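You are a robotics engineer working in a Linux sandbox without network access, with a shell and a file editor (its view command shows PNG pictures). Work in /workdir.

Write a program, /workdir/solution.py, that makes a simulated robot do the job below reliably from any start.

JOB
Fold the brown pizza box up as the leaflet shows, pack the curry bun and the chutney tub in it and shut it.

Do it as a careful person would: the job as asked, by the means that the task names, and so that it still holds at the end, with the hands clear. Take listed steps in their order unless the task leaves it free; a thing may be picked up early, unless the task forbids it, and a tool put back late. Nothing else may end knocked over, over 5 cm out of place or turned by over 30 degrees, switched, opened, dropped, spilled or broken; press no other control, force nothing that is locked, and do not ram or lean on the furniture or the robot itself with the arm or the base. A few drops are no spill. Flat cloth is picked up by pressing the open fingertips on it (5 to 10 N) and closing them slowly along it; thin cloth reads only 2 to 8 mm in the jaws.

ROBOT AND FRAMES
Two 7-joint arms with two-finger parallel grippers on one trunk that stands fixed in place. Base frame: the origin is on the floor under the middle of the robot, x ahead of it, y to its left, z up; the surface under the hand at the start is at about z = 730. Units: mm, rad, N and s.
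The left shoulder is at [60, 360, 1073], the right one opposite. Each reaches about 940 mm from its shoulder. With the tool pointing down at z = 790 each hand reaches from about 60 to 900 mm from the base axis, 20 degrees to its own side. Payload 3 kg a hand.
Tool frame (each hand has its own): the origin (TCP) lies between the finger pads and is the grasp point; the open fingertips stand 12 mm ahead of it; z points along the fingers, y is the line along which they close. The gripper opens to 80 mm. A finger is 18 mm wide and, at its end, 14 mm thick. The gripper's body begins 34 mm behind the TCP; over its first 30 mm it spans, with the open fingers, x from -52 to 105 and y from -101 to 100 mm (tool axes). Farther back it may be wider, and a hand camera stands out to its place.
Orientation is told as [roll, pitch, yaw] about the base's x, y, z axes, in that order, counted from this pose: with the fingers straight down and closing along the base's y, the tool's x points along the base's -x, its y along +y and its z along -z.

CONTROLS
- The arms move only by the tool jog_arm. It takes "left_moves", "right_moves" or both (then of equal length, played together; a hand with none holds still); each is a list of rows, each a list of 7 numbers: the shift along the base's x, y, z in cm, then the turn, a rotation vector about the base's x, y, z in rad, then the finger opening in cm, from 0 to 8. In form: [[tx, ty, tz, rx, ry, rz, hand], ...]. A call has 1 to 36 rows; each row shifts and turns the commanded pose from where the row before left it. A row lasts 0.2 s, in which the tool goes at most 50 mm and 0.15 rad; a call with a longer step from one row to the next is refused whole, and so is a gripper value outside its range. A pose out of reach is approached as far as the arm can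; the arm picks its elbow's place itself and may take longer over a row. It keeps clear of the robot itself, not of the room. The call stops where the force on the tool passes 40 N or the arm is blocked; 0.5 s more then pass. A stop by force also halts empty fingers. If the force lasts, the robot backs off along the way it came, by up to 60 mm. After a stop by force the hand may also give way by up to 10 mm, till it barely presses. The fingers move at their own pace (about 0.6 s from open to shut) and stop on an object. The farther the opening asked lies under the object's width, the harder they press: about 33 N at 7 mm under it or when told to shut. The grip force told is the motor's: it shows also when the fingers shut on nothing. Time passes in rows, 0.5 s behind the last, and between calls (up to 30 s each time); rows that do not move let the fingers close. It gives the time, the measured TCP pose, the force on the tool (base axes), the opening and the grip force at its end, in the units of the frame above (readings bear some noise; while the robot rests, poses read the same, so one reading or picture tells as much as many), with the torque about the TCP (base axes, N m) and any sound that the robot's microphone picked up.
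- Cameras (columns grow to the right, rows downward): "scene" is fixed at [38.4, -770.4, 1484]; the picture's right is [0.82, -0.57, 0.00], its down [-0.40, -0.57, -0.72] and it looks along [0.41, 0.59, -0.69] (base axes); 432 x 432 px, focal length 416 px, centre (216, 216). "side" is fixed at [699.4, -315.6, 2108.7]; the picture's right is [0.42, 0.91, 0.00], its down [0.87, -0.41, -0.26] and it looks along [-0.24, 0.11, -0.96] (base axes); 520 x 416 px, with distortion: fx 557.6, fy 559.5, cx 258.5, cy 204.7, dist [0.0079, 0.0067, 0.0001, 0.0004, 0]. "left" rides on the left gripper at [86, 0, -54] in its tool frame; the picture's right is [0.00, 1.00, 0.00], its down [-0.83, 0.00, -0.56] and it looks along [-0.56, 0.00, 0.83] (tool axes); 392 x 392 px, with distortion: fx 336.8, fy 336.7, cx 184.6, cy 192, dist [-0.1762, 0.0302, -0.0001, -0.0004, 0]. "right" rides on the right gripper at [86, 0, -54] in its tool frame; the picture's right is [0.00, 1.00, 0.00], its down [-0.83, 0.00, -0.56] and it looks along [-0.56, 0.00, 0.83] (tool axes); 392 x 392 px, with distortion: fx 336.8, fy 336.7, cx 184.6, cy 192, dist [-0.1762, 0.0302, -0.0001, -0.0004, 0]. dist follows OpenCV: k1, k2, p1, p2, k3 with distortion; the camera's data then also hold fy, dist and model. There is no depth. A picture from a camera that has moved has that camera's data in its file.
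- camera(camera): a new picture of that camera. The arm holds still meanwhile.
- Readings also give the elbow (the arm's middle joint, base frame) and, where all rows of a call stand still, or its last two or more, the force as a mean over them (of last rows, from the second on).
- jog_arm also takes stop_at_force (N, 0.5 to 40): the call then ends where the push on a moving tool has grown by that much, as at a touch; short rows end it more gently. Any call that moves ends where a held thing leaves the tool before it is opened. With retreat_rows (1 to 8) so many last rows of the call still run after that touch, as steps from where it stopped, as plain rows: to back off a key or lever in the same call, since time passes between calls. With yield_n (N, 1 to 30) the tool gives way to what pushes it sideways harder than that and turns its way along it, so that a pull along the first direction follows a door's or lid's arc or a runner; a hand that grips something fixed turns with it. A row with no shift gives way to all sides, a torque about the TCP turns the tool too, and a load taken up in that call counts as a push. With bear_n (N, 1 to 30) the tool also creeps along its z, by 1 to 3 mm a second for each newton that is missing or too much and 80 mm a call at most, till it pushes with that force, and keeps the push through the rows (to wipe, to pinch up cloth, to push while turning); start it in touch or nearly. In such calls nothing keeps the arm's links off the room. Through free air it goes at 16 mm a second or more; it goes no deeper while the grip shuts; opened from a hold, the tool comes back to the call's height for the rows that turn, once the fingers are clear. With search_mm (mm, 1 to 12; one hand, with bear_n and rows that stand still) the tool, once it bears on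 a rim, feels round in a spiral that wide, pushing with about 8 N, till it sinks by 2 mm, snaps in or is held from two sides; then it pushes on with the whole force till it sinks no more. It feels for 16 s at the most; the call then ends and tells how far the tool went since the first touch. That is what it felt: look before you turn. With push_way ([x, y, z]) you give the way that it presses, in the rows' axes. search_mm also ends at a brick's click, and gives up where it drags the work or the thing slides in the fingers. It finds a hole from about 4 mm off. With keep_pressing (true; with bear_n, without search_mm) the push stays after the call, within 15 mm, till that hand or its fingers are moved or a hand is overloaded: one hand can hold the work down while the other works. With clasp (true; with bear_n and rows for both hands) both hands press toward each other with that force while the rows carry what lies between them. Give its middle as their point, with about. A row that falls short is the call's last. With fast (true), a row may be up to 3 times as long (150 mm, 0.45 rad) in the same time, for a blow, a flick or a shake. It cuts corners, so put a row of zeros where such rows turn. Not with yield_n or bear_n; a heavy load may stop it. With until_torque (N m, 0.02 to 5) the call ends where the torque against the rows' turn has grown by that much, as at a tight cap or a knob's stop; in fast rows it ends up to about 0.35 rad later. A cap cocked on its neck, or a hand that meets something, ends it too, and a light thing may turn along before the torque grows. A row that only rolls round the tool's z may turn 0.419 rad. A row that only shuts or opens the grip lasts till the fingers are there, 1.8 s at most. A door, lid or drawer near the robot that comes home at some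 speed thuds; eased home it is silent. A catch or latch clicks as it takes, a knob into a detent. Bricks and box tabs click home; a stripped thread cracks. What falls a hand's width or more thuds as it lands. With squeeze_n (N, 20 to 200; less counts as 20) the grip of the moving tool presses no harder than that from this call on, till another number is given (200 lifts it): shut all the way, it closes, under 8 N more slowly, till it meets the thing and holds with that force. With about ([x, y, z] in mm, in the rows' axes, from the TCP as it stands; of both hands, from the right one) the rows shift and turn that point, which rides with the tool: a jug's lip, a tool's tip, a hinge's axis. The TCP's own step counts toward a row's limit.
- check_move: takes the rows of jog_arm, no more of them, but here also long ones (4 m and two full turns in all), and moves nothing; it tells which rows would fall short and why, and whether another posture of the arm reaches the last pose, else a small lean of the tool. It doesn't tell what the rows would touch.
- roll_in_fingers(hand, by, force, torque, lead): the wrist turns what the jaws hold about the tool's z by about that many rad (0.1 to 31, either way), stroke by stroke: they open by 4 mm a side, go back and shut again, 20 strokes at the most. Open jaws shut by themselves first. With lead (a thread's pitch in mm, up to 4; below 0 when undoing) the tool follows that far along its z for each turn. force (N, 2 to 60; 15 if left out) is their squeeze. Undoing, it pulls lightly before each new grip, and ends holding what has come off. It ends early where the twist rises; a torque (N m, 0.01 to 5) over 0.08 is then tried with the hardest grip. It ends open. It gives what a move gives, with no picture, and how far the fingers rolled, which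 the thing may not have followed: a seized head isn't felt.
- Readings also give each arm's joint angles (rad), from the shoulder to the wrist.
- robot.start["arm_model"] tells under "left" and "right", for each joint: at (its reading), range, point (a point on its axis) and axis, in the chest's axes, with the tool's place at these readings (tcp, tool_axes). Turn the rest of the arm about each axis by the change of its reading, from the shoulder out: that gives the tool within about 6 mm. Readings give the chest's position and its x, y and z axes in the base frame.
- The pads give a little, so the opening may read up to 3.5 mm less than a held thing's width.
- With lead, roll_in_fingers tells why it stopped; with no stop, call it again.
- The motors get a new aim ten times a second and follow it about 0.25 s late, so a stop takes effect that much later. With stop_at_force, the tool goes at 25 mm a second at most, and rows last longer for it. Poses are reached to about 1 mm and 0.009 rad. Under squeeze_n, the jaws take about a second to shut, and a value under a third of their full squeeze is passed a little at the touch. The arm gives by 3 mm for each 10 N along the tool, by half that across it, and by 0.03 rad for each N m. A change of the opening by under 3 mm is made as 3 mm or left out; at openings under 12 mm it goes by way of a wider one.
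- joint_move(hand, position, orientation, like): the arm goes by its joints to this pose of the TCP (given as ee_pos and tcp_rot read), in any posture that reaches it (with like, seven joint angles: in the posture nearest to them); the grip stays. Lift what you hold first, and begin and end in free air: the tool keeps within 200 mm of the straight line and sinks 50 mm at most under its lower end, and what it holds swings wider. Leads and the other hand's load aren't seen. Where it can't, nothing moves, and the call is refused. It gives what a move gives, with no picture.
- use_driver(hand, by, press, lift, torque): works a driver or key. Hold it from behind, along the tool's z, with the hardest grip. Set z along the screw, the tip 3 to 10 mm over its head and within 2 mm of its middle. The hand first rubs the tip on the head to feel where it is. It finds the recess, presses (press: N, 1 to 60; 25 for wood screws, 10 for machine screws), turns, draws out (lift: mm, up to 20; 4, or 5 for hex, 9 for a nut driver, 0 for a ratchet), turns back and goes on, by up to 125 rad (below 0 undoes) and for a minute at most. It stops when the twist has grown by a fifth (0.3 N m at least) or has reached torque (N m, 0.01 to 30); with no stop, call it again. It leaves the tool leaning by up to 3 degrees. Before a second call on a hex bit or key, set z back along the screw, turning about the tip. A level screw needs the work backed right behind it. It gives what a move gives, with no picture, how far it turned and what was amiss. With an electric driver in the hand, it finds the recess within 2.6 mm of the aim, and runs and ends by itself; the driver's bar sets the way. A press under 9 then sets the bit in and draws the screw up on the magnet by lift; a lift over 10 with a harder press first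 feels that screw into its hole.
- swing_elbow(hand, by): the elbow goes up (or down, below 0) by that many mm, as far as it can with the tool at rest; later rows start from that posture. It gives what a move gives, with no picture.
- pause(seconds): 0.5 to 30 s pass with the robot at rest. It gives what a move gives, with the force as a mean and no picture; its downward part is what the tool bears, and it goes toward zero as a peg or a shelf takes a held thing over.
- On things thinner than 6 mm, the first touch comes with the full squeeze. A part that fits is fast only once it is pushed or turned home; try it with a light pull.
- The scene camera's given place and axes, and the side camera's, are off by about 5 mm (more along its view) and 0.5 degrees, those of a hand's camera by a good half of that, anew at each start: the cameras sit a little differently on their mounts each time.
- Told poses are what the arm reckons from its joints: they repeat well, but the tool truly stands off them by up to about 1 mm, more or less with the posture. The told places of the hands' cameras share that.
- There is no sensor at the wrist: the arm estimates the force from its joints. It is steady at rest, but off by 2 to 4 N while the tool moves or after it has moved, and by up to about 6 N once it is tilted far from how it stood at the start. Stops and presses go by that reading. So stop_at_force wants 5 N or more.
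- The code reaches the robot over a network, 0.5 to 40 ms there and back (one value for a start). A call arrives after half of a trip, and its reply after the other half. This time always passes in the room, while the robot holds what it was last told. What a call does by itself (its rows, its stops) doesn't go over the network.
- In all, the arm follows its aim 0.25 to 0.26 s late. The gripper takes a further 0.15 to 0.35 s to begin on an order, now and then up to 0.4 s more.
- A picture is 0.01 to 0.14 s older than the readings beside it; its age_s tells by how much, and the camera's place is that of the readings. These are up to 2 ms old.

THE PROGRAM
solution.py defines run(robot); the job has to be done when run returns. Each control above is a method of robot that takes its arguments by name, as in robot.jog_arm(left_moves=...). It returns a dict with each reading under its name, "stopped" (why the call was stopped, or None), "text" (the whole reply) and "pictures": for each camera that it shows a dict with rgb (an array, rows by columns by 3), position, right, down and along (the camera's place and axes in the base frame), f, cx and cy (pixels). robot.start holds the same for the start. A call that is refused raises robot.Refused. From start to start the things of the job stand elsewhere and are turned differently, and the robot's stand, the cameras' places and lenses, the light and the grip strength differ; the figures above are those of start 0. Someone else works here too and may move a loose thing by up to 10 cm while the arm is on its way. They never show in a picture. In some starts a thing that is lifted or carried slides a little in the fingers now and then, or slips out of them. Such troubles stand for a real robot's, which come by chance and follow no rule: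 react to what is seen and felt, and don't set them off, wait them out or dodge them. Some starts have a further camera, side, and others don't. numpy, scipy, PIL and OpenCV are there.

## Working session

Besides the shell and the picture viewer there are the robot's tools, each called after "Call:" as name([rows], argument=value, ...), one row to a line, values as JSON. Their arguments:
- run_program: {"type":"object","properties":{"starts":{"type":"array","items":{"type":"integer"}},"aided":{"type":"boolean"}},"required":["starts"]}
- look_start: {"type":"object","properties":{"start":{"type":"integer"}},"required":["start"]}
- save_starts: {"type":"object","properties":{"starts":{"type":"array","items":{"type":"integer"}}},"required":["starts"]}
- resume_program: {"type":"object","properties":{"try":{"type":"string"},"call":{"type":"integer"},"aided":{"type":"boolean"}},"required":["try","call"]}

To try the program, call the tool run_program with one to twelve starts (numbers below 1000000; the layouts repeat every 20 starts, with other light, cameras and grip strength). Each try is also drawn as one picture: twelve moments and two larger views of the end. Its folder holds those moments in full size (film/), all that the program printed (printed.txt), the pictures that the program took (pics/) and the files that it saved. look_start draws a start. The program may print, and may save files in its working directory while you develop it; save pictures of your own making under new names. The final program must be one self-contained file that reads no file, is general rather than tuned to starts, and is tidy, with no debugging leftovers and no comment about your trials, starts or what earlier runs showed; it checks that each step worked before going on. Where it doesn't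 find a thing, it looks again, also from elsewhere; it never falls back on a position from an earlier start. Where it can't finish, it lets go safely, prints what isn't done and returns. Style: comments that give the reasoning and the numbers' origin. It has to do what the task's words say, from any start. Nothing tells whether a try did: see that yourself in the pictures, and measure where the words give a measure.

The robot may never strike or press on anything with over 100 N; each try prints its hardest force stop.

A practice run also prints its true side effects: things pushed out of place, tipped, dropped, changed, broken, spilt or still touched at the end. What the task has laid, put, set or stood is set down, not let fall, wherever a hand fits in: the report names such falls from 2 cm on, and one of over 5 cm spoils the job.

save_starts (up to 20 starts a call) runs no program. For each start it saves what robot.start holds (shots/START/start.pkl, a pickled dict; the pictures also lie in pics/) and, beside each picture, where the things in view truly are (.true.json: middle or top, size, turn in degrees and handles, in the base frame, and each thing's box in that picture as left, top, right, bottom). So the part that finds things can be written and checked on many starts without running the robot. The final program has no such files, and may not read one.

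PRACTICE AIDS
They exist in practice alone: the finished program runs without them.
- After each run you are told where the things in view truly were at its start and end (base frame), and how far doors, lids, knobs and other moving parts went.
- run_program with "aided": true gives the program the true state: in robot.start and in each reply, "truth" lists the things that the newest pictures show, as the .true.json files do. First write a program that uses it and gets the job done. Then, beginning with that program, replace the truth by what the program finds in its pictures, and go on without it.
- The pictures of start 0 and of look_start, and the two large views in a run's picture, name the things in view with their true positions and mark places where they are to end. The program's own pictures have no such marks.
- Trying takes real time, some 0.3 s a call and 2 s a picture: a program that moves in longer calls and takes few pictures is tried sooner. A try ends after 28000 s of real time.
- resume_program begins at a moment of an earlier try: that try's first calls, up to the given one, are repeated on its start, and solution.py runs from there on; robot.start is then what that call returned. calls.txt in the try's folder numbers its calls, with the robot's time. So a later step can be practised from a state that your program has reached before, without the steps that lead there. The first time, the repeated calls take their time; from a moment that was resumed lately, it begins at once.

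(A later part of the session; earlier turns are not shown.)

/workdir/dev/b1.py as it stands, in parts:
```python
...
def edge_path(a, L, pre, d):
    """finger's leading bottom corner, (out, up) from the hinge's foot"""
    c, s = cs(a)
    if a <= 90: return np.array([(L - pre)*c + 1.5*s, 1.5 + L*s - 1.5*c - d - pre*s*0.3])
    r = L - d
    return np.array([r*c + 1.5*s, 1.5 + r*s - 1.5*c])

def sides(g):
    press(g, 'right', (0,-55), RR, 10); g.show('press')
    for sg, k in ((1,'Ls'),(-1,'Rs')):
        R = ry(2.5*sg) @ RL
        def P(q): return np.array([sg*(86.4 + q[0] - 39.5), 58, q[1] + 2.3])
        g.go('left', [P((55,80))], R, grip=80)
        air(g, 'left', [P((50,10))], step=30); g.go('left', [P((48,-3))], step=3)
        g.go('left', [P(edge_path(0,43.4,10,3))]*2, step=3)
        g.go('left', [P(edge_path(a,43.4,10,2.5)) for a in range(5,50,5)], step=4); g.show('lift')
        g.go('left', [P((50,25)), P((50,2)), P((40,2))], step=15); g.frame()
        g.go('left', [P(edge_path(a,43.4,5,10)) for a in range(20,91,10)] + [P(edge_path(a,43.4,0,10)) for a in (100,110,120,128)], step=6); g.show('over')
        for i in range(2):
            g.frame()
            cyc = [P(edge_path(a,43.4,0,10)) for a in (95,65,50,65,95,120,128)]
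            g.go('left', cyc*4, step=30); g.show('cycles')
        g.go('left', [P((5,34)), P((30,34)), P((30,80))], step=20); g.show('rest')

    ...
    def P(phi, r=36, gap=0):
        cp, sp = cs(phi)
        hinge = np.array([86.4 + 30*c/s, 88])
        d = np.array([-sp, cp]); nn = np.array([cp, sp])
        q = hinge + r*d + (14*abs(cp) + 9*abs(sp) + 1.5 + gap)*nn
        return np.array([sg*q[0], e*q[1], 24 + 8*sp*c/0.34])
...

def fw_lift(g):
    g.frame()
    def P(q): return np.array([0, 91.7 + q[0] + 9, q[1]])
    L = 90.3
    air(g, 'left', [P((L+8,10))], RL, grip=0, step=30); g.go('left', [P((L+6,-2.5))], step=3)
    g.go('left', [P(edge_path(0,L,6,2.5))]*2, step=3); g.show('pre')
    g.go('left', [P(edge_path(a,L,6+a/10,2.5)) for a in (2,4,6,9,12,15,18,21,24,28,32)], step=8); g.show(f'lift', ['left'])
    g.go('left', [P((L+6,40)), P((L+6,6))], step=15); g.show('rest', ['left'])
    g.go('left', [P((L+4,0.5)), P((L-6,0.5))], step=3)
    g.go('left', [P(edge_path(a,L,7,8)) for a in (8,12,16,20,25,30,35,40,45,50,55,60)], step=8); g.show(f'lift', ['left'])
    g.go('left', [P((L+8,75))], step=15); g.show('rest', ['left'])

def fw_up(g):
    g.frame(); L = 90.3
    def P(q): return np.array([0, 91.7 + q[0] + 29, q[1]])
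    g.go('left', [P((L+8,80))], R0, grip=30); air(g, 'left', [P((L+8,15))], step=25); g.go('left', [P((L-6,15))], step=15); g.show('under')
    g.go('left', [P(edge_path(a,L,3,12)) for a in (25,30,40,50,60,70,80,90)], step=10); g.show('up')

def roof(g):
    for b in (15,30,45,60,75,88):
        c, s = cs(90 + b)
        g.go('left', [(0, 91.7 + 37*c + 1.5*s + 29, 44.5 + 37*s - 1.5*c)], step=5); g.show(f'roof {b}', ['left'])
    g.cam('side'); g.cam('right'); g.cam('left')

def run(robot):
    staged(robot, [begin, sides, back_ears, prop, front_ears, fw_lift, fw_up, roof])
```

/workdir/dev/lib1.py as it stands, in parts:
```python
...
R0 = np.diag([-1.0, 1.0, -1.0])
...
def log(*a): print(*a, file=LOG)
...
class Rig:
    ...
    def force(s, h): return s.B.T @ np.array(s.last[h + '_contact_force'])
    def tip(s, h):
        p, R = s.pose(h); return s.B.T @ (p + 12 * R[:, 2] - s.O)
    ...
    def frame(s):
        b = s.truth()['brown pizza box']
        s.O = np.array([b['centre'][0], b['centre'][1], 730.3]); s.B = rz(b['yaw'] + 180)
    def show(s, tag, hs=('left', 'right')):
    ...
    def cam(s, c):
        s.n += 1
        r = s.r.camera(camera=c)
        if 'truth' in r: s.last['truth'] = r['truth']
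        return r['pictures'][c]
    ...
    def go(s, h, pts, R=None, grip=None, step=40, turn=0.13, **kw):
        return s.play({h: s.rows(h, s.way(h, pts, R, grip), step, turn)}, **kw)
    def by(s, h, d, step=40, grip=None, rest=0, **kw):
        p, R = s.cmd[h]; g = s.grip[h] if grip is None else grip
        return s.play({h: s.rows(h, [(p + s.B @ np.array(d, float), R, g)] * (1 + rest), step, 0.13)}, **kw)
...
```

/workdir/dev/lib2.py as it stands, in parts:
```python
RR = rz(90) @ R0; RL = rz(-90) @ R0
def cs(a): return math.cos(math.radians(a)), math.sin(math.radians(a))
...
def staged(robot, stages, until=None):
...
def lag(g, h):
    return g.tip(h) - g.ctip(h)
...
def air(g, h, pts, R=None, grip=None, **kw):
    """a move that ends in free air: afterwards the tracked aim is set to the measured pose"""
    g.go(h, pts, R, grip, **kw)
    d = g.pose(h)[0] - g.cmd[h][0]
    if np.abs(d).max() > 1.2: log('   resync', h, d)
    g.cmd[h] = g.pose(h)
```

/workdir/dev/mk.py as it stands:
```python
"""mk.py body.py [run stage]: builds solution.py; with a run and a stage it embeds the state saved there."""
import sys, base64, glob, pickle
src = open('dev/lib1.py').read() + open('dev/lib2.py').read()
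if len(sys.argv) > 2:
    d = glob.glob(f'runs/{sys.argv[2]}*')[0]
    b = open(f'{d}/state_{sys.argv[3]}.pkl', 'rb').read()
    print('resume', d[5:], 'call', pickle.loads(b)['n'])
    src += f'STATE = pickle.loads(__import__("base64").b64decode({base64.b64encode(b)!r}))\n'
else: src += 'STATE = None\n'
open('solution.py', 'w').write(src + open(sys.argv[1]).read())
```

```bash
cd /workdir && ./lg; ./pv 3 520
```

```text
/workdir/runs/020_start4
   resync left [ 1.2 -0.5  1.3]
[29] left holds: L[ -0.1 112.1   2.8] F[-6.9  7.  17.8] R[  0.3 -54.6   2.8] F[ 2.7 -0.4 28.1] box[0.  0.  0.7] 177/0 Ls=65 Rs=67
[32] ear 150: R[ 63.6 -65.8  28.4] F[-0.5 -1.   0.3] box[ 0.1 -1.   1.7] 177/0 Ls=64 Rs=67 Lbe=150
[33] cycles: R[ 63.7 -65.7  28.2] F[-1.5 -0.9  0.2] box[ 0.1 -1.   1.7] 177/0 Ls=61 Rs=67 Lbe=149
[34] ear rest: R[  91.2 -133.5   69.9] F[-0.3 -0.6  0.1] box[ 0.1 -1.   1.7] 177/0 Ls=60 Rs=67 Lbe=78
[36] ear 150: R[-62.8 -65.7  28.7] F[-0.6 -1.  -0.1] box[ 0.1 -1.   1.7] 177/0 Ls=60 Rs=66 Lbe=78 Rbe=150
[37] ear rest: R[ -90.8 -132.3   69.9] F[-0.7 -0.9 -0.5] box[ 0.1 -1.   1.7] 177/0 Ls=60 Rs=62 Lbe=78 Rbe=76
-- saved back_ears 37
posture right [1.7, -0.96, -1.6, 2.49, -1.19, 1.08, -0.58] err 0.0 [1.703, -0.909, -1.607, 2.491, -1.152, 1.038, -0.595] None
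[42] pushed: L[  0.7 111.4   2.8] F[-2.2  1.8 16.1] R[ 47.7 -45.3   7.6] F[4.6 0.9 0.9] box[0.  0.  0.7] 177/0 Ls=89 Rs=62 Lbe=78 Rbe=76
[43] prop: L[  0.6 111.3   2.8] F[-1.6  1.4 15.6] R[ 47.5 -45.5   1.5] F[ 1.4 -5.5 19.7] box[0.  0.  0.7] 177/0 Ls=88 Rs=62 Lbe=78 Rbe=76
-- saved prop 43
[46] ear 105: L[48.6 92.6 25.4] F[-0.6  1.2  0.5] box[0.  0.  0.7] 177/0 Ls=88 Rs=62 Lbe=78 Rbe=76
[47] ear rest: L[ 80.6 133.8  64.5] F[-0.7 -0.8 -0.7] box[0.  0.  0.7] 177/0 Ls=88 Rs=62 Lbe=78 Rbe=76
[49] ear 105: L[-59.6  92.4  31.8] F[-1.1  0.8  0. ] box[0.  0.  0.7] 177/0 Ls=88 Rs=78 Rfe=107 Lbe=78 Rbe=76
[50] ear rest: L[-92.4 133.5  69.3] F[-1.  -0.3 -0.6] box[0.  0.  0.7] 177/0 Ls=88 Rs=67 Rfe=53 Lbe=78 Rbe=76
[51] ears done: L[ -1.2 199.2  79.3] F[-1.2 -0.2 -1.4] R[ 47.5 -45.3   1.5] F[ 0.3 -6.2 19.9] box[0.  0.  0.7] 177/0 Ls=88 Rs=67 Rfe=53 Lbe=78 Rbe=76
-- saved front_ears 51
!! stop stopped in row 4 (left hand): the force on the tool passed its limit at 40 N (the readings
[54] pre: L[ -0.5 190.7   0.1] F[-1.3  0.3 -0.2] R[ 46.9 -45.2   1.7] F[-0.1  0.2  2.4] box[-7.  -0.4  1.7] 177/0 Ls=69 Rs=67 Rfe=53 Lbe=78 Rbe=76 STOP stopped in row 4 (left hand): the force on the tool passed its limit a
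[55] lift: L[  1.6 170.7  44.3] F[-0.   0.5 -1.3] box[-7.7 -6.4  0.7] 177/0 Ls=66 Rs=67 Rfe=53 Lbe=78 Rbe=76 fw=1
[56] rest: L[  0.9 197.4   5.9] F[-0.6  0.1 -1.3] box[-7.7 -6.4  0.7] 177/0 Ls=65 Rs=67 Rfe=53 Lbe=78 Rbe=76 fw=1
[58] lift: L[  0.9 143.7  69.4] F[ 0.1  0.3 -0.2] box[-7.6 -7.4  0.7] 177/0 Ls=65 Rs=67 Rfe=53 Lbe=78 Rbe=76 fw=1
[59] rest: L[  1.4 198.9  75.1] F[-1.2 -0.9 -0.3] box[-7.6 -7.4  0.7] 177/0 Ls=65 Rs=67 Rfe=53 Lbe=78 Rbe=76 fw=1
-- saved fw_lift 59
   resync left [ 1.2  0.1 -0.4]
[62] under: L[  0.2 204.5  15.7] F[-1.7  0.2 -0.4] R[ 55.  -37.8   1.8] F[ 0.  -0.3  1.9] box[0.  0.  0.7] 177/0 Ls=65 Rs=67 Rfe=53 Lbe=78 Rbe=76 fw=1
[63] up: L[  0.  122.4  79.2] F[-0.5  1.5 -1.4] R[ 55.  -38.    1.8] F[ 0.  -0.1  1.2] box[0.  0.  0.7] 177/0 Ls=65 Rs=67 Rfe=53 Lbe=78 Rbe=76 fw=1
-- saved fw_up 63
[64] roof 15: L[ -0.3 111.9  81.7] F[-0.8  1.3 -0.9] box[0.  0.  0.7] 177/0 Ls=65 Rs=67 Rfe=53 Lbe=78 Rbe=76 fw=1
[65] roof 30: L[  0.2 103.2  77.9] F[-0.7  1.3 -0.9] box[0.  0.  0.7] 177/0 Ls=65 Rs=67 Rfe=53 Lbe=78 Rbe=76 fw=1
[66] roof 45: L[-0.1 95.5 72.4] F[-1.1  0.2 -0.7] box[0.  0.  0.7] 177/0 Ls=65 Rs=67 Rfe=53 Lbe=78 Rbe=76 fw=1
[67] roof 60: L[-0.2 88.9 65.5] F[-2.  -0.  -0.7] box[0.  0.  0.7] 177/0 Ls=65 Rs=67 Rfe=53 Lbe=78 Rbe=76 fw=1
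[68] roof 75: L[-0.3 85.6 56.3] F[-1.4 -0.1 -0.5] box[0.  0.  0.7] 177/0 Ls=65 Rs=67 Rfe=53 Lbe=78 Rbe=76 fw=1
[69] roof 88: L[-0.  83.4 48.2] F[-0.2  0.9 -1.2] box[0.  0.  0.7] 177/0 Ls=65 Rs=67 Rfe=53 Lbe=78 Rbe=76 fw=1
-- saved roof 72
['094_side.png', '095_right.png', '096_left.png']
```

```bash
cd /workdir && ls runs/020_start4; grep -n "force on the tool passed" -r runs/020_start4/*.txt | cut -c1-600; sed -n 50,56p runs/020_start4/calls.txt | cut -c1-400; cat runs/020_start4/printed.txt | head
```

```text
calls.txt
film
film.png
log.txt
pics
printed.txt
solution.py
state_back_ears.pkl
state_front_ears.pkl
state_fw_lift.pkl
state_fw_up.pkl
state_prop.pkl
state_roof.pkl
runs/020_start4/log.txt:19:!! stop stopped in row 4 (left hand): the force on the tool passed its limit at 40 N (the readings
runs/020_start4/log.txt:20:[54] pre: L[ -0.5 190.7   0.1] F[-1.3  0.3 -0.2] R[ 46.9 -45.2   1.7] F[-0.1  0.2  2.4] box[-7.  -0.4  1.7] 177/0 Ls=69 Rs=67 Rfe=53 Lbe=78 Rbe=76 STOP stopped in row 4 (left hand): the force on the tool passed its limit a
50 120.7 s jog_arm
51 121.8 s jog_arm
52 122.9 s jog_arm
53 124.5 s jog_arm
54 125.8 s jog_arm
55 128.5 s jog_arm
56 130.1 s jog_arm
```

```bash
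cd /workdir && cat > dev/e4.py <<'EOF'
def press(g, h, q, R, depth, grip=80):
    air(g, h, [(q[0], q[1], 12)], R, grip=grip, step=30)
    g.go(h, [(q[0], q[1], 4), (q[0], q[1], 3 - depth)], step=2.5)
def begin(g): pass
def test(g):
    rng = np.random.default_rng(0); told = False
    press(g, 'right', (0,-55), RR, 8)
    for mode in ('free', 'slide', 'hover'):
        res = []
        for i in range(14):
            g.frame(); u = rng.uniform(-15, 15); e = 191 + rng.uniform(-1, 1) + (30 if mode == 'free' else 0)
            air(g, 'left', [(u, e+8, 6)], RL, grip=0, step=30)
            if mode == 'hover':
                pts = [(u, e+4, 1.2), (u, e-2, 1.2), (u, e-2, -1.5), (u, e-6, -1.5), (u, e-6, -1.5)]
            else: pts = [(u, e+6, -2.5), (u, e-6, -2.5), (u, e-6, -2.5)]
            g.go('left', pts, step=3)
            res.append('STOP' if g.last['stopped'] else '%.0f/%.0f' % tuple(g.force('left')[1:]))
            if g.last['stopped']:
                if not told: log(g.last['text'][:700]); told = True
                press(g, 'right', (0,-55), RR, 8)
            g.by('left', (0, 9, 2), step=10); g.by('left', (0, 3, 8))
        log(mode, res)
def run(robot):
    staged(robot, [begin, test])
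EOF
python3 dev/mk.py dev/e4.py 013 begin
```

```text
resume 013_start4 call 4
```

Call:
resume_program(try="013_start4", call=4, aided=true)

```text
start 4: the program ran to its end; ended at 258 s after 224 calls; force stops 27, the hardest at 40 N; side effects: bun box is still touched; picture: runs/021_start4/film.png
truly, at the start (base frame, mm): brown pizza box middle [441.0, -192.0, 731.0], turned 177.0 degrees; curry bun middle [603.0, 105.0, 757.0], turned 141.0 degrees; brown pizza box inside top [441.0, -194.0, 733.0], turned 177.0 degrees; chutney tub middle [672.0, 191.0, 756.0], turned 141.0 degrees; serving board middle [628.0, 136.0, 736.0], turned 141.0 degrees; pizza box leaflet middle [787.0, -308.0, 863.0], turned -98.0 degrees; brown pizza box left back ear middle [543.0, -310.0, 731.0], turned to 0.0 degrees (shut 90.0, open 0.0); brown pizza box left lid wing middle [528.0, -421.0, 731.0], turned to 0.0 degrees (shut 90.0, open 0.0); brown pizza box back wall middle [435.0, -305.0, 731.0], turned to -0.0 degrees (shut 90.0, open 0.0); brown pizza box lid middle [430.0, -413.0, 731.0], turned to 0.0 degrees (shut 90.0, open 0.0); brown pizza box left side middle [549.0, -198.0, 731.0], turned to 0.0 degrees (shut 90.0, open 0.0); brown pizza box inner wall middle [449.0, -30.0, 731.0], turned to 0.0 degrees (shut 90.0, open 0.0); brown pizza box left front ear middle [554.0, -82.0, 731.0], turned to -0.0 degrees (shut 90.0, open 0.0); brown pizza box wall top middle [448.0, -54.0, 731.0], turned to -0.0 degrees (shut 90.0, open 0.0); teal t-shirt middle [571.0, 490.0, 752.0], its own corners (two of the hem, then the upper outer ends) [[521.0, 467.0, 733.0], [576.0, 496.0, 732.0], [604.0, 428.0, 731.0], [528.0, 605.0, 731.0]], the middle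 of its top edge [617.0, 525.0, 732.0], 22% lying open; brown pizza box lid flap middle [424.0, -517.0, 731.0], turned to 0.0 degrees (shut 90.0, open 0.0)
truly, at the end (base frame, mm): brown pizza box middle [444.0, -187.0, 731.0], turned 177.0 degrees; curry bun middle [603.0, 105.0, 757.0], turned 141.0 degrees; brown pizza box inside top [444.0, -189.0, 733.0], turned 177.0 degrees; chutney tub middle [672.0, 191.0, 756.0], turned 141.0 degrees; brown pizza box inner wall middle [452.0, -25.0, 732.0], turned to -0.0 degrees (shut 90.0, open 0.0); brown pizza box back wall middle [438.0, -301.0, 731.0], turned to 0.1 degrees (shut 90.0, open 0.0); brown pizza box wall top middle [451.0, -49.0, 732.0], turned to -0.0 degrees (shut 90.0, open 0.0); brown pizza box front wall middle [449.0, -74.0, 732.0], turned to 0.0 degrees (shut 90.0, open 0.0); brown pizza box left side middle [552.0, -193.0, 732.0], turned to 0.1 degrees (shut 90.0, open 0.0); brown pizza box left back ear middle [546.0, -305.0, 732.0], turned to 0.2 degrees (shut 90.0, open 0.0); brown pizza box right side middle [336.0, -182.0, 732.0], turned to 0.2 degrees (shut 90.0, open 0.0); brown pizza box right back ear middle [331.0, -295.0, 732.0], turned to 0.2 degrees (shut 90.0, open 0.0); brown pizza box left front ear middle [557.0, -78.0, 732.0], turned to 0.0 degrees (shut 90.0, open 0.0); brown pizza box right front ear middle [342.0, -67.0, 732.0], turned to -0.0 degrees (shut 90.0, open 0.0); brown pizza box lid middle [433.0, -408.0, 732.0], turned to -0.1 degrees (shut 90.0, open 0.0); brown pizza box left lid wing middle [531.0, -416.0, 732.0], turned to -0.0 degrees (shut 90.0, open 0.0)
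truly, parts that move: brown pizza box left back ear turns from 90 (shut) to 0 (open) degrees: 0 at the start, 0 to 0.2 on the way, 0.2 at the end; brown pizza box left lid wing turns from 90 (shut) to 0 (open) degrees: 0 at the start, 0 to 0 on the way, -0 at the end; brown pizza box back wall turns from 90 (shut) to 0 (open) degrees: -0 at the start, -0 to 0.1 on the way, 0.1 at the end; brown pizza box lid turns from 90 (shut) to 0 (open) degrees: 0 at the start, -0.1 to 0 on the way, -0.1 at the end; brown pizza box left side turns from 90 (shut) to 0 (open) degrees: 0 at the start, 0 to 0.1 on the way, 0.1 at the end; brown pizza box inner wall turns from 90 (shut) to 0 (open) degrees: 0 at the start, 0 to 0 on the way, -0 at the end; brown pizza box left front ear turns from 90 (shut) to 0 (open) degrees: -0 at the start, -0 to -0 on the way, 0 at the end; brown pizza box wall top turns from 90 (shut) to 0 (open) degrees: -0 at the start, -0 to -0 on the way, -0 at the end
```

```bash
cd /workdir && ./lg
```

```text
/workdir/runs/021_start4
!! stop stopped in row 4 (left hand): the force on the tool passed its limit at 40 N (the readings
time: 12.6
left_ee_pos: [457.5, 35.4, 742.4]
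left_tcp_rot: [0.002, -0.004, -1.621]
left_contact_force: [-0.3, 0.9, -0.8]
left_wrist_torque: [-0.05, -0.09, 0.11]
left_opening: 1.2
left_grip_force: 4.5
left_joint angles: [-0.199, 0.819, 0.773, 2.199, -1.124, 0.597, -0.19]
left_elbow: [337.1, 357.0, 1246.0]
right_ee_pos: [438.3, -247.2, 745.4]
right_tcp_rot: [0.001, 0.002, 1.52]
right_contact_force: [0.9, -0.2, 2.1]
right_wrist_torque: [-0.11, 0.15, -0.05]
right_opening: 79.9
right_grip_force: 0.1
right_joint angles: [2.058, -0.986, -2.07, 2.525, -1.578, 0.824, -0.229]
right_elbow: [256.9, -577.8, 1214.9]
left joints allow a turn about the tool's z of: [3.491, -3.84]
chest position: [-0.0, -0.0
!! stop stopped in row 6 (left hand): the force on the tool passed its limit at 40 N (the readings
!! stop stopped in row 6 (left hand): the force on the tool passed its limit at 40 N (the readings
   resync left [-0.   1.7  0.1]
!! stop stopped in row 7 (left hand): the force on the tool passed its limit at 40 N (the readings
   resync left [ 0.6  2.  -0.3]
!! stop stopped in row 7 (left hand): the force on the tool passed its limit at 40 N (the readings
   resync left [-0.2  1.3 -0.4]
!! stop stopped in row 6 (left hand): the force on the tool passed its limit at 40 N (the readings
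!! stop stopped in row 5 (left hand): the force on the tool passed its limit at 40 N (the readings
!! stop stopped in row 4 (left hand): the force on the tool passed its limit at 40 N (the readings
!! stop stopped in row 7 (left hand): the force on the tool passed its limit at 40 N (the readings
!! stop stopped in row 6 (left hand): the force on the tool passed its limit at 40 N (the readings
!! stop stopped in row 6 (left hand): the force on the tool passed its limit at 40 N (the readings
   resync left [ 0.3  1.6 -0.3]
!! stop stopped in row 4 (left hand): the force on the tool passed its limit at 40 N (the readings
!! stop stopped in row 8 (left hand): the force on the tool passed its limit at 40 N (the readings
   resync left [-0.1  1.2 -0.3]
!! stop stopped in row 8 (left hand): the force on the tool passed its limit at 40 N (the readings
free ['STOP', 'STOP', 'STOP', 'STOP', 'STOP', 'STOP', 'STOP', 'STOP', 'STOP', 'STOP', 'STOP', 'STOP', 'STOP', 'STOP']
   resync left [ 0.2  2.9 -0.1]
!! stop stopped in row 7 (left hand): the force on the tool passed its limit at 40 N (the readings
!! stop stopped in row 6 (left hand): the force on the tool passed its limit at 40 N (the readings
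   resync right [-0.3 -0.1 -1.4]
!! stop stopped in row 4 (left hand): the force on the tool passed its limit at 40 N (the readings
!! stop stopped in row 6 (left hand): the force on the tool passed its limit at 40 N (the readings
!! stop stopped in row 7 (left hand): the force on the tool passed its limit at 40 N (the readings
!! stop stopped in row 6 (left hand): the force on the tool passed its limit at 40 N (the readings
!! stop stopped in row 5 (left hand): the force on the tool passed its limit at 40 N (the readings
!! stop stopped in row 8 (left hand): the force on the tool passed its limit at 40 N (the readings
!! stop stopped in row 6 (left hand): the force on the tool passed its limit at 40 N (the readings
!! stop stopped in row 6 (left hand): the force on the tool passed its limit at 40 N (the readings
!! stop stopped in row 7 (left hand): the force on the tool passed its limit at 40 N (the readings
!! stop stopped in row 6 (left hand): the force on the tool passed its limit at 40 N (the readings
!! stop stopped in row 4 (left hand): the force on the tool passed its limit at 40 N (the readings
   resync right [-0.3  0.  -1.3]
slide ['STOP', '17/10', 'STOP', 'STOP', 'STOP', 'STOP', 'STOP', 'STOP', 'STOP', 'STOP', 'STOP', 'STOP', 'STOP', 'STOP']
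   resync left [ 1.3 -0.8  0. ]
hover ['14/8', '15/8', '16/9', '16/8', '15/7', '13/7', '17/8', '11/7', '14/8', '16/8', '12/7', '14/7', '16/9', '15/9']
-- saved test 228
```

```bash
cd /workdir && python3 - <<'EOF'
s=open('/workdir/dev/b1.py').read()
s=s.replace("def sides(g):",'''def bite(g, h, P, L, pre, R, grip):
    air(g, h, [P((L+7,8))], R, grip=grip, step=30); g.go(h, [P((L+6,-2))], step=2.5)
    dz = g.tip(h)[2] - P((0,0))[2]
    Q = lambda q: P(q) + [0, 0, dz]
    g.go(h, [Q((L+6,0.8)), Q((L-3.5,0.8)), Q((L-3.5,-3)), Q((L-pre,-3)), Q((L-pre,-3))], step=3); g.show('bite %.1f' % dz)
    return Q

def sides(g):''')
a=s.index("        air(g, 'left', [P((50,10))]"); b=s.index("        g.go('left', [P(edge_path(a,43.4,10,2.5))")
s=s[:a]+"        P = bite(g, 'left', P, 43.4, 10, R, 80)\n"+s[b:]
a=s.index("    air(g, 'left', [P((L+8,10))], RL"); b=s.index("    g.go('left', [P(edge_path(a,L,6+a/10")
s=s[:a]+"    P = bite(g, 'left', P, L, 6, RL, 0)\n"+s[b:]
s=s.replace("P((L+4,0.5)), P((L-6,0.5))","P((L+4,1)), P((L-6,1))")
open('/workdir/dev/b1.py','w').write(s)
EOF
python3 dev/mk.py dev/b1.py 020 front_ears
```

```text
resume 020_start4 call 51
```

Call:
resume_program(try="020_start4", call=51, aided=true)

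```text
start 4: the program ran to its end; ended at 151 s after 21 calls; force stops 0; side effects: bun box is still touched; bun box left side is still touched; picture: runs/022_start4/film.png
truly, at the start (base frame, mm): brown pizza box middle [441.0, -192.0, 731.0], turned 177.0 degrees; curry bun middle [603.0, 105.0, 757.0], turned 141.0 degrees; brown pizza box inside top [441.0, -194.0, 733.0], turned 177.0 degrees; chutney tub middle [672.0, 191.0, 756.0], turned 141.0 degrees; serving board middle [628.0, 136.0, 736.0], turned 141.0 degrees; pizza box leaflet middle [787.0, -308.0, 863.0], turned -98.0 degrees; brown pizza box left back ear middle [543.0, -310.0, 731.0], turned to 0.0 degrees (shut 90.0, open 0.0); brown pizza box left lid wing middle [528.0, -421.0, 731.0], turned to 0.0 degrees (shut 90.0, open 0.0); brown pizza box back wall middle [435.0, -305.0, 731.0], turned to -0.0 degrees (shut 90.0, open 0.0); brown pizza box lid middle [430.0, -413.0, 731.0], turned to 0.0 degrees (shut 90.0, open 0.0); brown pizza box left side middle [549.0, -198.0, 731.0], turned to 0.0 degrees (shut 90.0, open 0.0); brown pizza box inner wall middle [449.0, -30.0, 731.0], turned to 0.0 degrees (shut 90.0, open 0.0); brown pizza box left front ear middle [554.0, -82.0, 731.0], turned to -0.0 degrees (shut 90.0, open 0.0); brown pizza box wall top middle [448.0, -54.0, 731.0], turned to -0.0 degrees (shut 90.0, open 0.0); teal t-shirt middle [571.0, 490.0, 752.0], its own corners (two of the hem, then the upper outer ends) [[521.0, 467.0, 733.0], [576.0, 496.0, 732.0], [604.0, 428.0, 731.0], [528.0, 605.0, 731.0]], the middle of its top edge [617.0, 525.0, 732.0], 22% lying open; brown pizza box lid flap middle [424.0, -517.0, 731.0], turned to 0.0 degrees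 (shut 90.0, open 0.0)
truly, at the end (base frame, mm): brown pizza box middle [442.0, -193.0, 731.0], turned 177.0 degrees; curry bun middle [603.0, 105.0, 757.0], turned 141.0 degrees; brown pizza box inside top [442.0, -194.0, 733.0], turned 177.0 degrees; chutney tub middle [672.0, 191.0, 756.0], turned 141.0 degrees; brown pizza box left back ear middle [501.0, -289.0, 755.0], turned to 78.3 degrees (shut 90.0, open 0.0); brown pizza box left side middle [530.0, -198.0, 753.0], turned to 85.5 degrees (shut 90.0, open 0.0); brown pizza box front wall middle [448.0, -80.0, 731.0], turned to -0.0 degrees (shut 90.0, open 0.0); brown pizza box wall top middle [450.0, -55.0, 732.0], turned to 14.2 degrees (shut 90.0, open 0.0); brown pizza box left front ear middle [515.0, -91.0, 755.0], turned to 49.9 degrees (shut 90.0, open 0.0); brown pizza box right front ear middle [373.0, -84.0, 760.0], turned to 53.2 degrees (shut 90.0, open 0.0); brown pizza box back wall middle [436.0, -306.0, 731.0], turned to 0.1 degrees (shut 90.0, open 0.0); brown pizza box inner wall middle [451.0, -31.0, 738.0], turned to -1.2 degrees (shut 90.0, open 0.0); brown pizza box right side middle [347.0, -187.0, 751.0], turned to 66.8 degrees (shut 90.0, open 0.0); brown pizza box right back ear middle [364.0, -283.0, 760.0], turned to 75.9 degrees (shut 90.0, open 0.0); brown pizza box lid middle [430.0, -414.0, 732.0], turned to -0.1 degrees (shut 90.0, open 0.0); brown pizza box left lid wing middle [528.0, -422.0, 732.0], turned to -0.0 degrees (shut 90.0, open 0.0)
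truly, parts that move: brown pizza box left back ear turns from 90 (shut) to 0 (open) degrees: 0 at the start, 0 to 150.2 on the way, 78.3 at the end; brown pizza box left lid wing turns from 90 (shut) to 0 (open) degrees: 0 at the start, 0 to 0 on the way, -0 at the end; brown pizza box back wall turns from 90 (shut) to 0 (open) degrees: -0 at the start, -0.2 to 0.3 on the way, 0.1 at the end; brown pizza box lid turns from 90 (shut) to 0 (open) degrees: 0 at the start, -0.3 to 0.1 on the way, -0.1 at the end; brown pizza box left side turns from 90 (shut) to 0 (open) degrees: 0 at the start, 0 to 89.3 on the way, 85.5 at the end; brown pizza box inner wall turns from 90 (shut) to 0 (open) degrees: 0 at the start, -1.2 to 14.1 on the way, -1.2 at the end; brown pizza box left front ear turns from 90 (shut) to 0 (open) degrees: -0 at the start, -0 to 49.9 on the way, 49.9 at the end; brown pizza box wall top turns from 90 (shut) to 0 (open) degrees: -0 at the start, -0 to 31 on the way, 14.2 at the end
```

```bash
cd /workdir && ./lg; ./pv 3 520
```

```text
/workdir/runs/022_start4
[54] bite 0.0: L[ -0.4 190.8   0. ] F[-5.8 16.8 12.1] R[ 47.2 -45.    1.6] F[ 3.  -3.4 19.3] box[0.  0.  0.7] 177/0 Ls=88 Rs=67 Rfe=53 Lbe=78 Rbe=76
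[55] lift: L[ -0.6 172.5  42.4] F[-0.3  3.  -2.3] box[-0.9 -1.1  0.7] 177/0 Ls=86 Rs=67 Rfe=53 Lbe=78 Rbe=76 fw=8 wt=31 iw=14
[56] rest: L[ -0.4 197.1   5.8] F[-0.5  0.7 -1.3] box[-0.9 -1.1  0.7] 177/0 Ls=87 Rs=67 Rfe=53 Lbe=78 Rbe=76 wt=9 iw=-1
[58] lift: L[ -0.8 143.9  69.1] F[-1.9  1.  -0.6] box[-0.9 -1.1  0.7] 177/0 Ls=86 Rs=67 Rfe=53 Lbe=78 Rbe=76 wt=15 iw=-1
[59] rest: L[ -0.2 198.5  75.3] F[-1.   0.1 -0.9] box[-0.9 -1.1  0.7] 177/0 Ls=86 Rs=67 Rfe=53 Lbe=78 Rbe=76 wt=15 iw=-1
-- saved fw_lift 59
[62] under: L[  0.2 206.   14.7] F[-1.   0.6 -0.9] R[ 48.2 -44.4   1.6] F[ 0.3 -5.7 20.8] box[0.  0.  0.7] 177/0 Ls=86 Rs=67 Rfe=53 Lbe=78 Rbe=76 wt=14 iw=-1
[63] up: L[ -0.1 123.1  78.2] F[-0.9  1.  -0.5] R[ 48.1 -44.4   1.6] F[ 0.7 -4.8 20.4] box[0.  0.  0.7] 177/0 Ls=86 Rs=67 Rfe=53 Lbe=78 Rbe=76 wt=14 iw=-1
-- saved fw_up 63
[64] roof 15: L[ -0.2 113.5  80.3] F[-0.7  1.7 -0.9] box[0.  0.  0.7] 177/0 Ls=86 Rs=67 Rfe=53 Lbe=78 Rbe=76 wt=14 iw=-1
[65] roof 30: L[  0.1 104.7  76.8] F[-1.3  0.4 -0.2] box[0.  0.  0.7] 177/0 Ls=86 Rs=67 Rfe=53 Lbe=78 Rbe=76 wt=14 iw=-1
[66] roof 45: L[ 0.2 96.8 71. ] F[-1.5  0.  -0.5] box[0.  0.  0.7] 177/0 Ls=86 Rs=67 Rfe=53 Lbe=78 Rbe=76 wt=14 iw=-1
[67] roof 60: L[-0.1 90.6 63.7] F[-1.3 -0.2 -0.6] box[0.  0.  0.7] 177/0 Ls=86 Rs=67 Rfe=53 Lbe=78 Rbe=76 wt=14 iw=-1
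[68] roof 75: L[ 0.1 86.4 55. ] F[-0.9  1.2 -1.4] box[0.  0.  0.7] 177/0 Ls=86 Rs=67 Rfe=53 Lbe=78 Rbe=76 wt=14 iw=-1
[69] roof 88: L[ 0.2 84.5 47.2] F[-0.9  0.1 -0.9] box[0.  0.  0.7] 177/0 Ls=86 Rs=67 Rfe=53 Lbe=78 Rbe=76 wt=14 iw=-1
-- saved roof 72
['095_side.png', '096_right.png', '097_left.png']
```

```bash
cd /workdir && python3 - <<'EOF'
s=open('/workdir/dev/b1.py').read()
i=s.index('def fw_lift(')
s=s[:i]+'''def fw_lift(g):
    g.frame(); g.cam('left')
    def P(q): return np.array([0, 134.7 + q[0] + 9, q[1]])
    L = 47.3
    P = bite(g, 'left', P, L, 5, RL, 0)
    g.go('left', [P(edge_path(a,L,5+a/12,2.5)) for a in range(4,49,4)], step=8); g.show(f'lift', ['left'])
    g.go('left', [P((20,27)), P((3,30))], step=6); g.show('90', ['left'])
    def over(a):
        c, s = cs(a); k = min(1, max(0, (a - 90)/60))
        return P((-2*k + 32*c + 1.5*s, 1.5 + 6*k + 32*s - 1.5*c))
    for a in (110,130,150,170):
        g.go('left', [over(a-10), over(a)], step=6); g.show(f'over {a}', ['left'])
    g.go('left', [over(a) for a in (150,120,90,70,90,120,150,170)]*3, step=30); g.show('cycles', ['left'])
    g.go('left', [over(a) for a in (150,120,90)] + [P((35,33)), P((35,75))], step=25); g.show('rest', ['left'])

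def fw_up(g):
    g.frame()
    g.go('left', [(0,137,85)], R0, grip=70); air(g, 'left', [(0,136,22)], step=25); g.show('round')
    g.by('left', (0,0,0), grip=0, rest=3, squeeze_n=30); g.show('pinch', ['left']); log(g.last['left_opening'])
    def P(a):
        c, s = cs(a); return (0, 91.7 + 43*c - 2*c, 22 + 43*s)
    for a in (30,60,80,92):
        g.go('left', [P(a-20), P(a-10), P(a)], step=8); g.show(f'up {a}')
    g.by('left', (0,0,0), grip=40, rest=2); g.by('left', (0,25,0), step=10); g.go('left', [(0,125,105)]); g.show('rest', ['left'])

def roof(g):
    g.frame()
    g.go('left', [(0,190,105),(0,190,68)], grip=30)
    for q in ((130,70),(110,74),(95,72),(85,66),(78,58),(72,52),(66,48),(60,47)):
        g.go('left', [(0, q[0] + 29, q[1])], step=6); g.show(f'roof {q}', ['left'])
    g.cam('side'); g.cam('right'); g.cam('left')

def run(robot):
    staged(robot, [begin, sides, back_ears, prop, front_ears, fw_lift, fw_up, roof])
'''
open('/workdir/dev/b1.py','w').write(s)
EOF
python3 dev/mk.py dev/b1.py 020 front_ears
```

```text
resume 020_start4 call 51
```

Call:
resume_program(try="020_start4", call=51, aided=true)

```text
start 4: the program ran to its end; ended at 168 s after 34 calls; force stops 0; side effects: bun box is still touched; bun box left side is still touched; picture: runs/023_start4/film.png
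truly, at the start (base frame, mm): brown pizza box middle [441.0, -192.0, 731.0], turned 177.0 degrees; curry bun middle [603.0, 105.0, 757.0], turned 141.0 degrees; brown pizza box inside top [441.0, -194.0, 733.0], turned 177.0 degrees; chutney tub middle [672.0, 191.0, 756.0], turned 141.0 degrees; serving board middle [628.0, 136.0, 736.0], turned 141.0 degrees; pizza box leaflet middle [787.0, -308.0, 863.0], turned -98.0 degrees; brown pizza box left back ear middle [543.0, -310.0, 731.0], turned to 0.0 degrees (shut 90.0, open 0.0); brown pizza box left lid wing middle [528.0, -421.0, 731.0], turned to 0.0 degrees (shut 90.0, open 0.0); brown pizza box back wall middle [435.0, -305.0, 731.0], turned to -0.0 degrees (shut 90.0, open 0.0); brown pizza box lid middle [430.0, -413.0, 731.0], turned to 0.0 degrees (shut 90.0, open 0.0); brown pizza box left side middle [549.0, -198.0, 731.0], turned to 0.0 degrees (shut 90.0, open 0.0); brown pizza box inner wall middle [449.0, -30.0, 731.0], turned to 0.0 degrees (shut 90.0, open 0.0); brown pizza box left front ear middle [554.0, -82.0, 731.0], turned to -0.0 degrees (shut 90.0, open 0.0); brown pizza box wall top middle [448.0, -54.0, 731.0], turned to -0.0 degrees (shut 90.0, open 0.0); teal t-shirt middle [571.0, 490.0, 752.0], its own corners (two of the hem, then the upper outer ends) [[521.0, 467.0, 733.0], [576.0, 496.0, 732.0], [604.0, 428.0, 731.0], [528.0, 605.0, 731.0]], the middle of its top edge [617.0, 525.0, 732.0], 22% lying open; brown pizza box lid flap middle [424.0, -517.0, 731.0], turned to 0.0 degrees (shut 90.0, open 0.0)
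truly, at the end (base frame, mm): brown pizza box middle [442.0, -192.0, 731.0], turned 177.0 degrees; curry bun middle [603.0, 105.0, 757.0], turned 141.0 degrees; brown pizza box inside top [442.0, -194.0, 733.0], turned 177.0 degrees; chutney tub middle [672.0, 191.0, 756.0], turned 141.0 degrees; brown pizza box left back ear middle [501.0, -289.0, 754.0], turned to 78.3 degrees (shut 90.0, open 0.0); brown pizza box left side middle [530.0, -197.0, 753.0], turned to 87.6 degrees (shut 90.0, open 0.0); brown pizza box front wall middle [449.0, -79.0, 732.0], turned to 0.3 degrees (shut 90.0, open 0.0); brown pizza box wall top middle [450.0, -54.0, 732.0], turned to 1.3 degrees (shut 90.0, open 0.0); brown pizza box left front ear middle [515.0, -90.0, 754.0], turned to 49.8 degrees (shut 90.0, open 0.0); brown pizza box right front ear middle [373.0, -84.0, 760.0], turned to 53.2 degrees (shut 90.0, open 0.0); brown pizza box back wall middle [436.0, -305.0, 731.0], turned to 0.1 degrees (shut 90.0, open 0.0); brown pizza box inner wall middle [451.0, -30.0, 733.0], turned to 1.3 degrees (shut 90.0, open 0.0); brown pizza box right back ear middle [364.0, -282.0, 760.0], turned to 75.9 degrees (shut 90.0, open 0.0); brown pizza box right side middle [348.0, -187.0, 751.0], turned to 66.8 degrees (shut 90.0, open 0.0); brown pizza box lid middle [430.0, -413.0, 732.0], turned to -0.1 degrees (shut 90.0, open 0.0); brown pizza box left lid wing middle [528.0, -421.0, 732.0], turned to -0.0 degrees (shut 90.0, open 0.0)
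truly, parts that move: brown pizza box left back ear turns from 90 (shut) to 0 (open) degrees: 0 at the start, 0 to 78.3 on the way, 78.3 at the end; brown pizza box left lid wing turns from 90 (shut) to 0 (open) degrees: 0 at the start, 0 to 0 on the way, -0 at the end; brown pizza box back wall turns from 90 (shut) to 0 (open) degrees: -0 at the start, -0 to 0.1 on the way, 0.1 at the end; brown pizza box lid turns from 90 (shut) to 0 (open) degrees: 0 at the start, -0.1 to 0 on the way, -0.1 at the end; brown pizza box left side turns from 90 (shut) to 0 (open) degrees: 0 at the start, 0 to 87.8 on the way, 87.6 at the end; brown pizza box inner wall turns from 90 (shut) to 0 (open) degrees: 0 at the start, 0 to 1.4 on the way, 1.3 at the end; brown pizza box left front ear turns from 90 (shut) to 0 (open) degrees: -0 at the start, -0 to 49.9 on the way, 49.8 at the end; brown pizza box wall top turns from 90 (shut) to 0 (open) degrees: -0 at the start, -0 to 1.3 on the way, 1.3 at the end
```

```bash
cd /workdir && ./lg; ./pv 3 520
```

```text
/workdir/runs/023_start4
[55] bite -0.2: L[  0.3 190.7   0.2] F[-4.1 14.1 13.1] R[ 47.2 -45.    1.6] F[ 3.  -3.3 19.4] box[0.  0.  0.7] 177/0 Ls=88 Rs=67 Lfe=50 Rfe=53 Lbe=78 Rbe=76
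[56] lift: L[  0.2 170.7  30.5] F[-0.6 -0.3 -0.9] box[ 0.1 -1.   0.7] 177/0 Ls=88 Rs=67 Lfe=50 Rfe=53 Lbe=78 Rbe=76 wt=1 iw=1
[57] 90: L[ -0.1 147.1  29.3] F[-0.5  0.4 -1.5] box[ 0.1 -1.   0.7] 177/0 Ls=88 Rs=67 Lfe=50 Rfe=53 Lbe=78 Rbe=76 wt=1 iw=1
[58] over 110: L[  0.7 134.1  33.3] F[-0.7  0.6  0.6] box[ 0.1 -1.   0.7] 177/0 Ls=88 Rs=67 Lfe=50 Rfe=53 Lbe=78 Rbe=76 wt=1 iw=1
[59] over 130: L[ -0.  123.5  29.7] F[-0.5  0.3 -0.1] box[ 0.1 -1.   0.7] 177/0 Ls=88 Rs=67 Lfe=50 Rfe=53 Lbe=78 Rbe=76 wt=1 iw=1
[60] over 150: L[ -0.7 115.   24.4] F[ 0.6  0.5 -0.3] box[ 0.1 -1.   0.7] 177/0 Ls=88 Rs=67 Lfe=50 Rfe=53 Lbe=78 Rbe=76 wt=1 iw=1
[61] over 170: L[ -0.6 111.1  13.8] F[-0.8  0.2 -0.1] box[ 0.1 -1.   0.7] 177/0 Ls=88 Rs=67 Lfe=50 Rfe=53 Lbe=78 Rbe=76 wt=1 iw=1
[62] cycles: L[  0.2 110.6  13.3] F[ 0.1 -0.2 -1.3] box[0.  0.  0.7] 177/0 Ls=88 Rs=67 Lfe=50 Rfe=53 Lbe=78 Rbe=76 wt=1 iw=1
[63] rest: L[  0.4 179.2  74.3] F[-0.7  0.7 -1. ] box[0.  0.  0.7] 177/0 Ls=88 Rs=67 Lfe=50 Rfe=53 Lbe=78 Rbe=76 wt=1 iw=1
-- saved fw_lift 63
[65] round: L[ -0.7 136.4  22.3] F[-1.   0.6 -0.3] R[ 47.1 -45.2   1.6] F[ 0.9 -4.8 20.6] box[0.  0.  0.7] 177/0 Ls=88 Rs=67 Lfe=50 Rfe=53 Lbe=78 Rbe=76 wt=1 iw=1
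[66] pinch: L[ -0.6 136.6  21.9] F[-1.   0.  -0.2] box[0.  0.  0.7] 177/0 Ls=88 Rs=67 Lfe=50 Rfe=53 Lbe=78 Rbe=76 wt=1 iw=1
0.0
[67] up 30: L[  0.4 127.4  43.1] F[-0.5  1.2 -1.3] R[ 47.1 -45.2   1.6] F[ 1.2 -4.4 20. ] box[0.  0.  0.7] 177/0 Ls=88 Rs=67 Lfe=50 Rfe=53 Lbe=78 Rbe=76 wt=1 iw=1
[68] up 60: L[  0.1 112.3  58.9] F[-0.5 -0.1 -1.8] R[ 47.1 -45.2   1.6] F[ 1.4 -4.3 20. ] box[0.  0.  0.7] 177/0 Ls=88 Rs=67 Lfe=50 Rfe=53 Lbe=78 Rbe=76 wt=1 iw=1
[69] up 80: L[ 0.1 98.9 63.7] F[-0.7 -0.8 -0.8] R[ 47.1 -45.2   1.6] F[ 1.  -4.7 20. ] box[0.  0.  0.7] 177/0 Ls=88 Rs=67 Lfe=50 Rfe=53 Lbe=78 Rbe=76 wt=1 iw=1
[70] up 92: L[-0.3 90.6 64. ] F[-0.7  1.3 -0.7] R[ 47.1 -45.2   1.6] F[ 1.  -4.5 20.2] box[0.  0.  0.7] 177/0 Ls=88 Rs=67 Lfe=50 Rfe=53 Lbe=78 Rbe=76 wt=1 iw=1
[73] rest: L[ -0.  124.9 104.2] F[-0.9 -0.2 -0.5] box[0.  0.  0.7] 177/0 Ls=88 Rs=67 Lfe=50 Rfe=53 Lbe=78 Rbe=76 wt=1 iw=1
-- saved fw_up 73
[75] roof (130, 70): L[  0.4 159.   69.1] F[-0.9  0.6 -0.6] box[-1.  -0.1  0.7] 177/0 Ls=88 Rs=67 Lfe=50 Rfe=53 Lbe=78 Rbe=76 wt=1 iw=1
[76] roof (110, 74): L[ -0.7 139.1  73.1] F[-0.5 -0.3 -1.5] box[-1.  -0.1  0.7] 177/0 Ls=88 Rs=67 Lfe=50 Rfe=53 Lbe=78 Rbe=76 wt=1 iw=1
[77] roof (95, 72): L[ -0.3 123.5  71. ] F[ 0.2  0.5 -0.2] box[-1.  -0.1  0.7] 177/0 Ls=88 Rs=67 Lfe=50 Rfe=53 Lbe=78 Rbe=76 wt=1 iw=1
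[78] roof (85, 66): L[ -0.4 114.3  64.7] F[-1.4  0.4  0.1] box[-1.  -0.1  0.7] 177/0 Ls=88 Rs=67 Lfe=50 Rfe=53 Lbe=78 Rbe=76 wt=1 iw=1
[79] roof (78, 58): L[  0.  106.8  57.4] F[-0.6  0.7  0.1] box[-1.  -0.1  0.7] 177/0 Ls=88 Rs=67 Lfe=50 Rfe=53 Lbe=78 Rbe=76 wt=1 iw=1
[80] roof (72, 52): L[ -0.3 100.8  51.2] F[-0.1  0.9 -0.1] box[-1.  -0.1  0.7] 177/0 Ls=88 Rs=67 Lfe=50 Rfe=53 Lbe=78 Rbe=76 wt=1 iw=1
[81] roof (66, 48): L[-0.9 95.2 46.9] F[-0.2 -0.2  0.6] box[-1.  -0.1  0.7] 177/0 Ls=88 Rs=67 Lfe=50 Rfe=53 Lbe=78 Rbe=76 wt=1 iw=1
[82] roof (60, 47): L[-0.8 89.3 45.7] F[-0.8  0.9 -0.3] box[-1.  -0.1  0.7] 177/0 Ls=88 Rs=67 Lfe=50 Rfe=53 Lbe=78 Rbe=76 wt=1 iw=1
-- saved roof 85
['111_side.png', '112_right.png', '113_left.png']
```

```bash
cd /workdir && python3 - <<'EOF'
s=open('/workdir/dev/b1.py').read()
a=s.index("def bite("); b=s.index("def sides(")
s=s[:a]+'''def pry(g, h, P, L, pre, R, grip):
    air(g, h, [P((L+7,8))], R, grip=grip, step=30); g.go(h, [P((L+6,-2))], step=2.5)
    dz = g.tip(h)[2] - P((0,0))[2]
    Q = lambda q: P(q) + [0, 0, dz]
    for k in range(5):
        g.go(h, [Q((L+6,0.8)), Q((L-3.5,0.8)), Q((L-3.5,-2.5)), Q((L-pre,-2.5))], step=3); g.show('bite %.1f' % dz, [h])
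        g.go(h, [Q(edge_path(a,L,pre+a/20,2.5)) for a in range(6,49,7)], step=8); g.show('lift', [h])
        f = np.linalg.norm(g.force(h)); l = np.linalg.norm(lag(g, h))
        g.go(h, [Q((L+6,35)), Q((L+6,6))], step=15); g.show('rest f %.1f lag %.1f' % (f, l), [])
        if f > 3.5 and l > 1.5: break
        pre += 1
    return Q

'''+s[b:]
a=s.index("        P = bite(g, 'left', P, 43.4"); b=s.index("        g.go('left', [P(edge_path(a,43.4,5,10))")
s=s[:a]+"        P = pry(g, 'left', P, 43.4, 10, R, 80); g.frame()\n        g.go('left', [P((48,2)), P((40,2))], step=10)\n"+s[b:]
a=s.index("    P = bite(g, 'left', P, L, 5"); b=s.index("    def over(a)")
s=s[:a]+'''    P = pry(g, 'left', P, L, 7, RL, 0)
    g.go('left', [P((L+4,2)), P((L-6,2))] + [P(edge_path(a,L,5,11)) for a in range(20,81,10)] + [P((3,31))], step=6); g.show('90', ['left'])
'''+s[b:]
open('/workdir/dev/b1.py','w').write(s)
EOF
python3 dev/mk.py dev/b1.py 020 front_ears
```

```text
resume 020_start4 call 51
```

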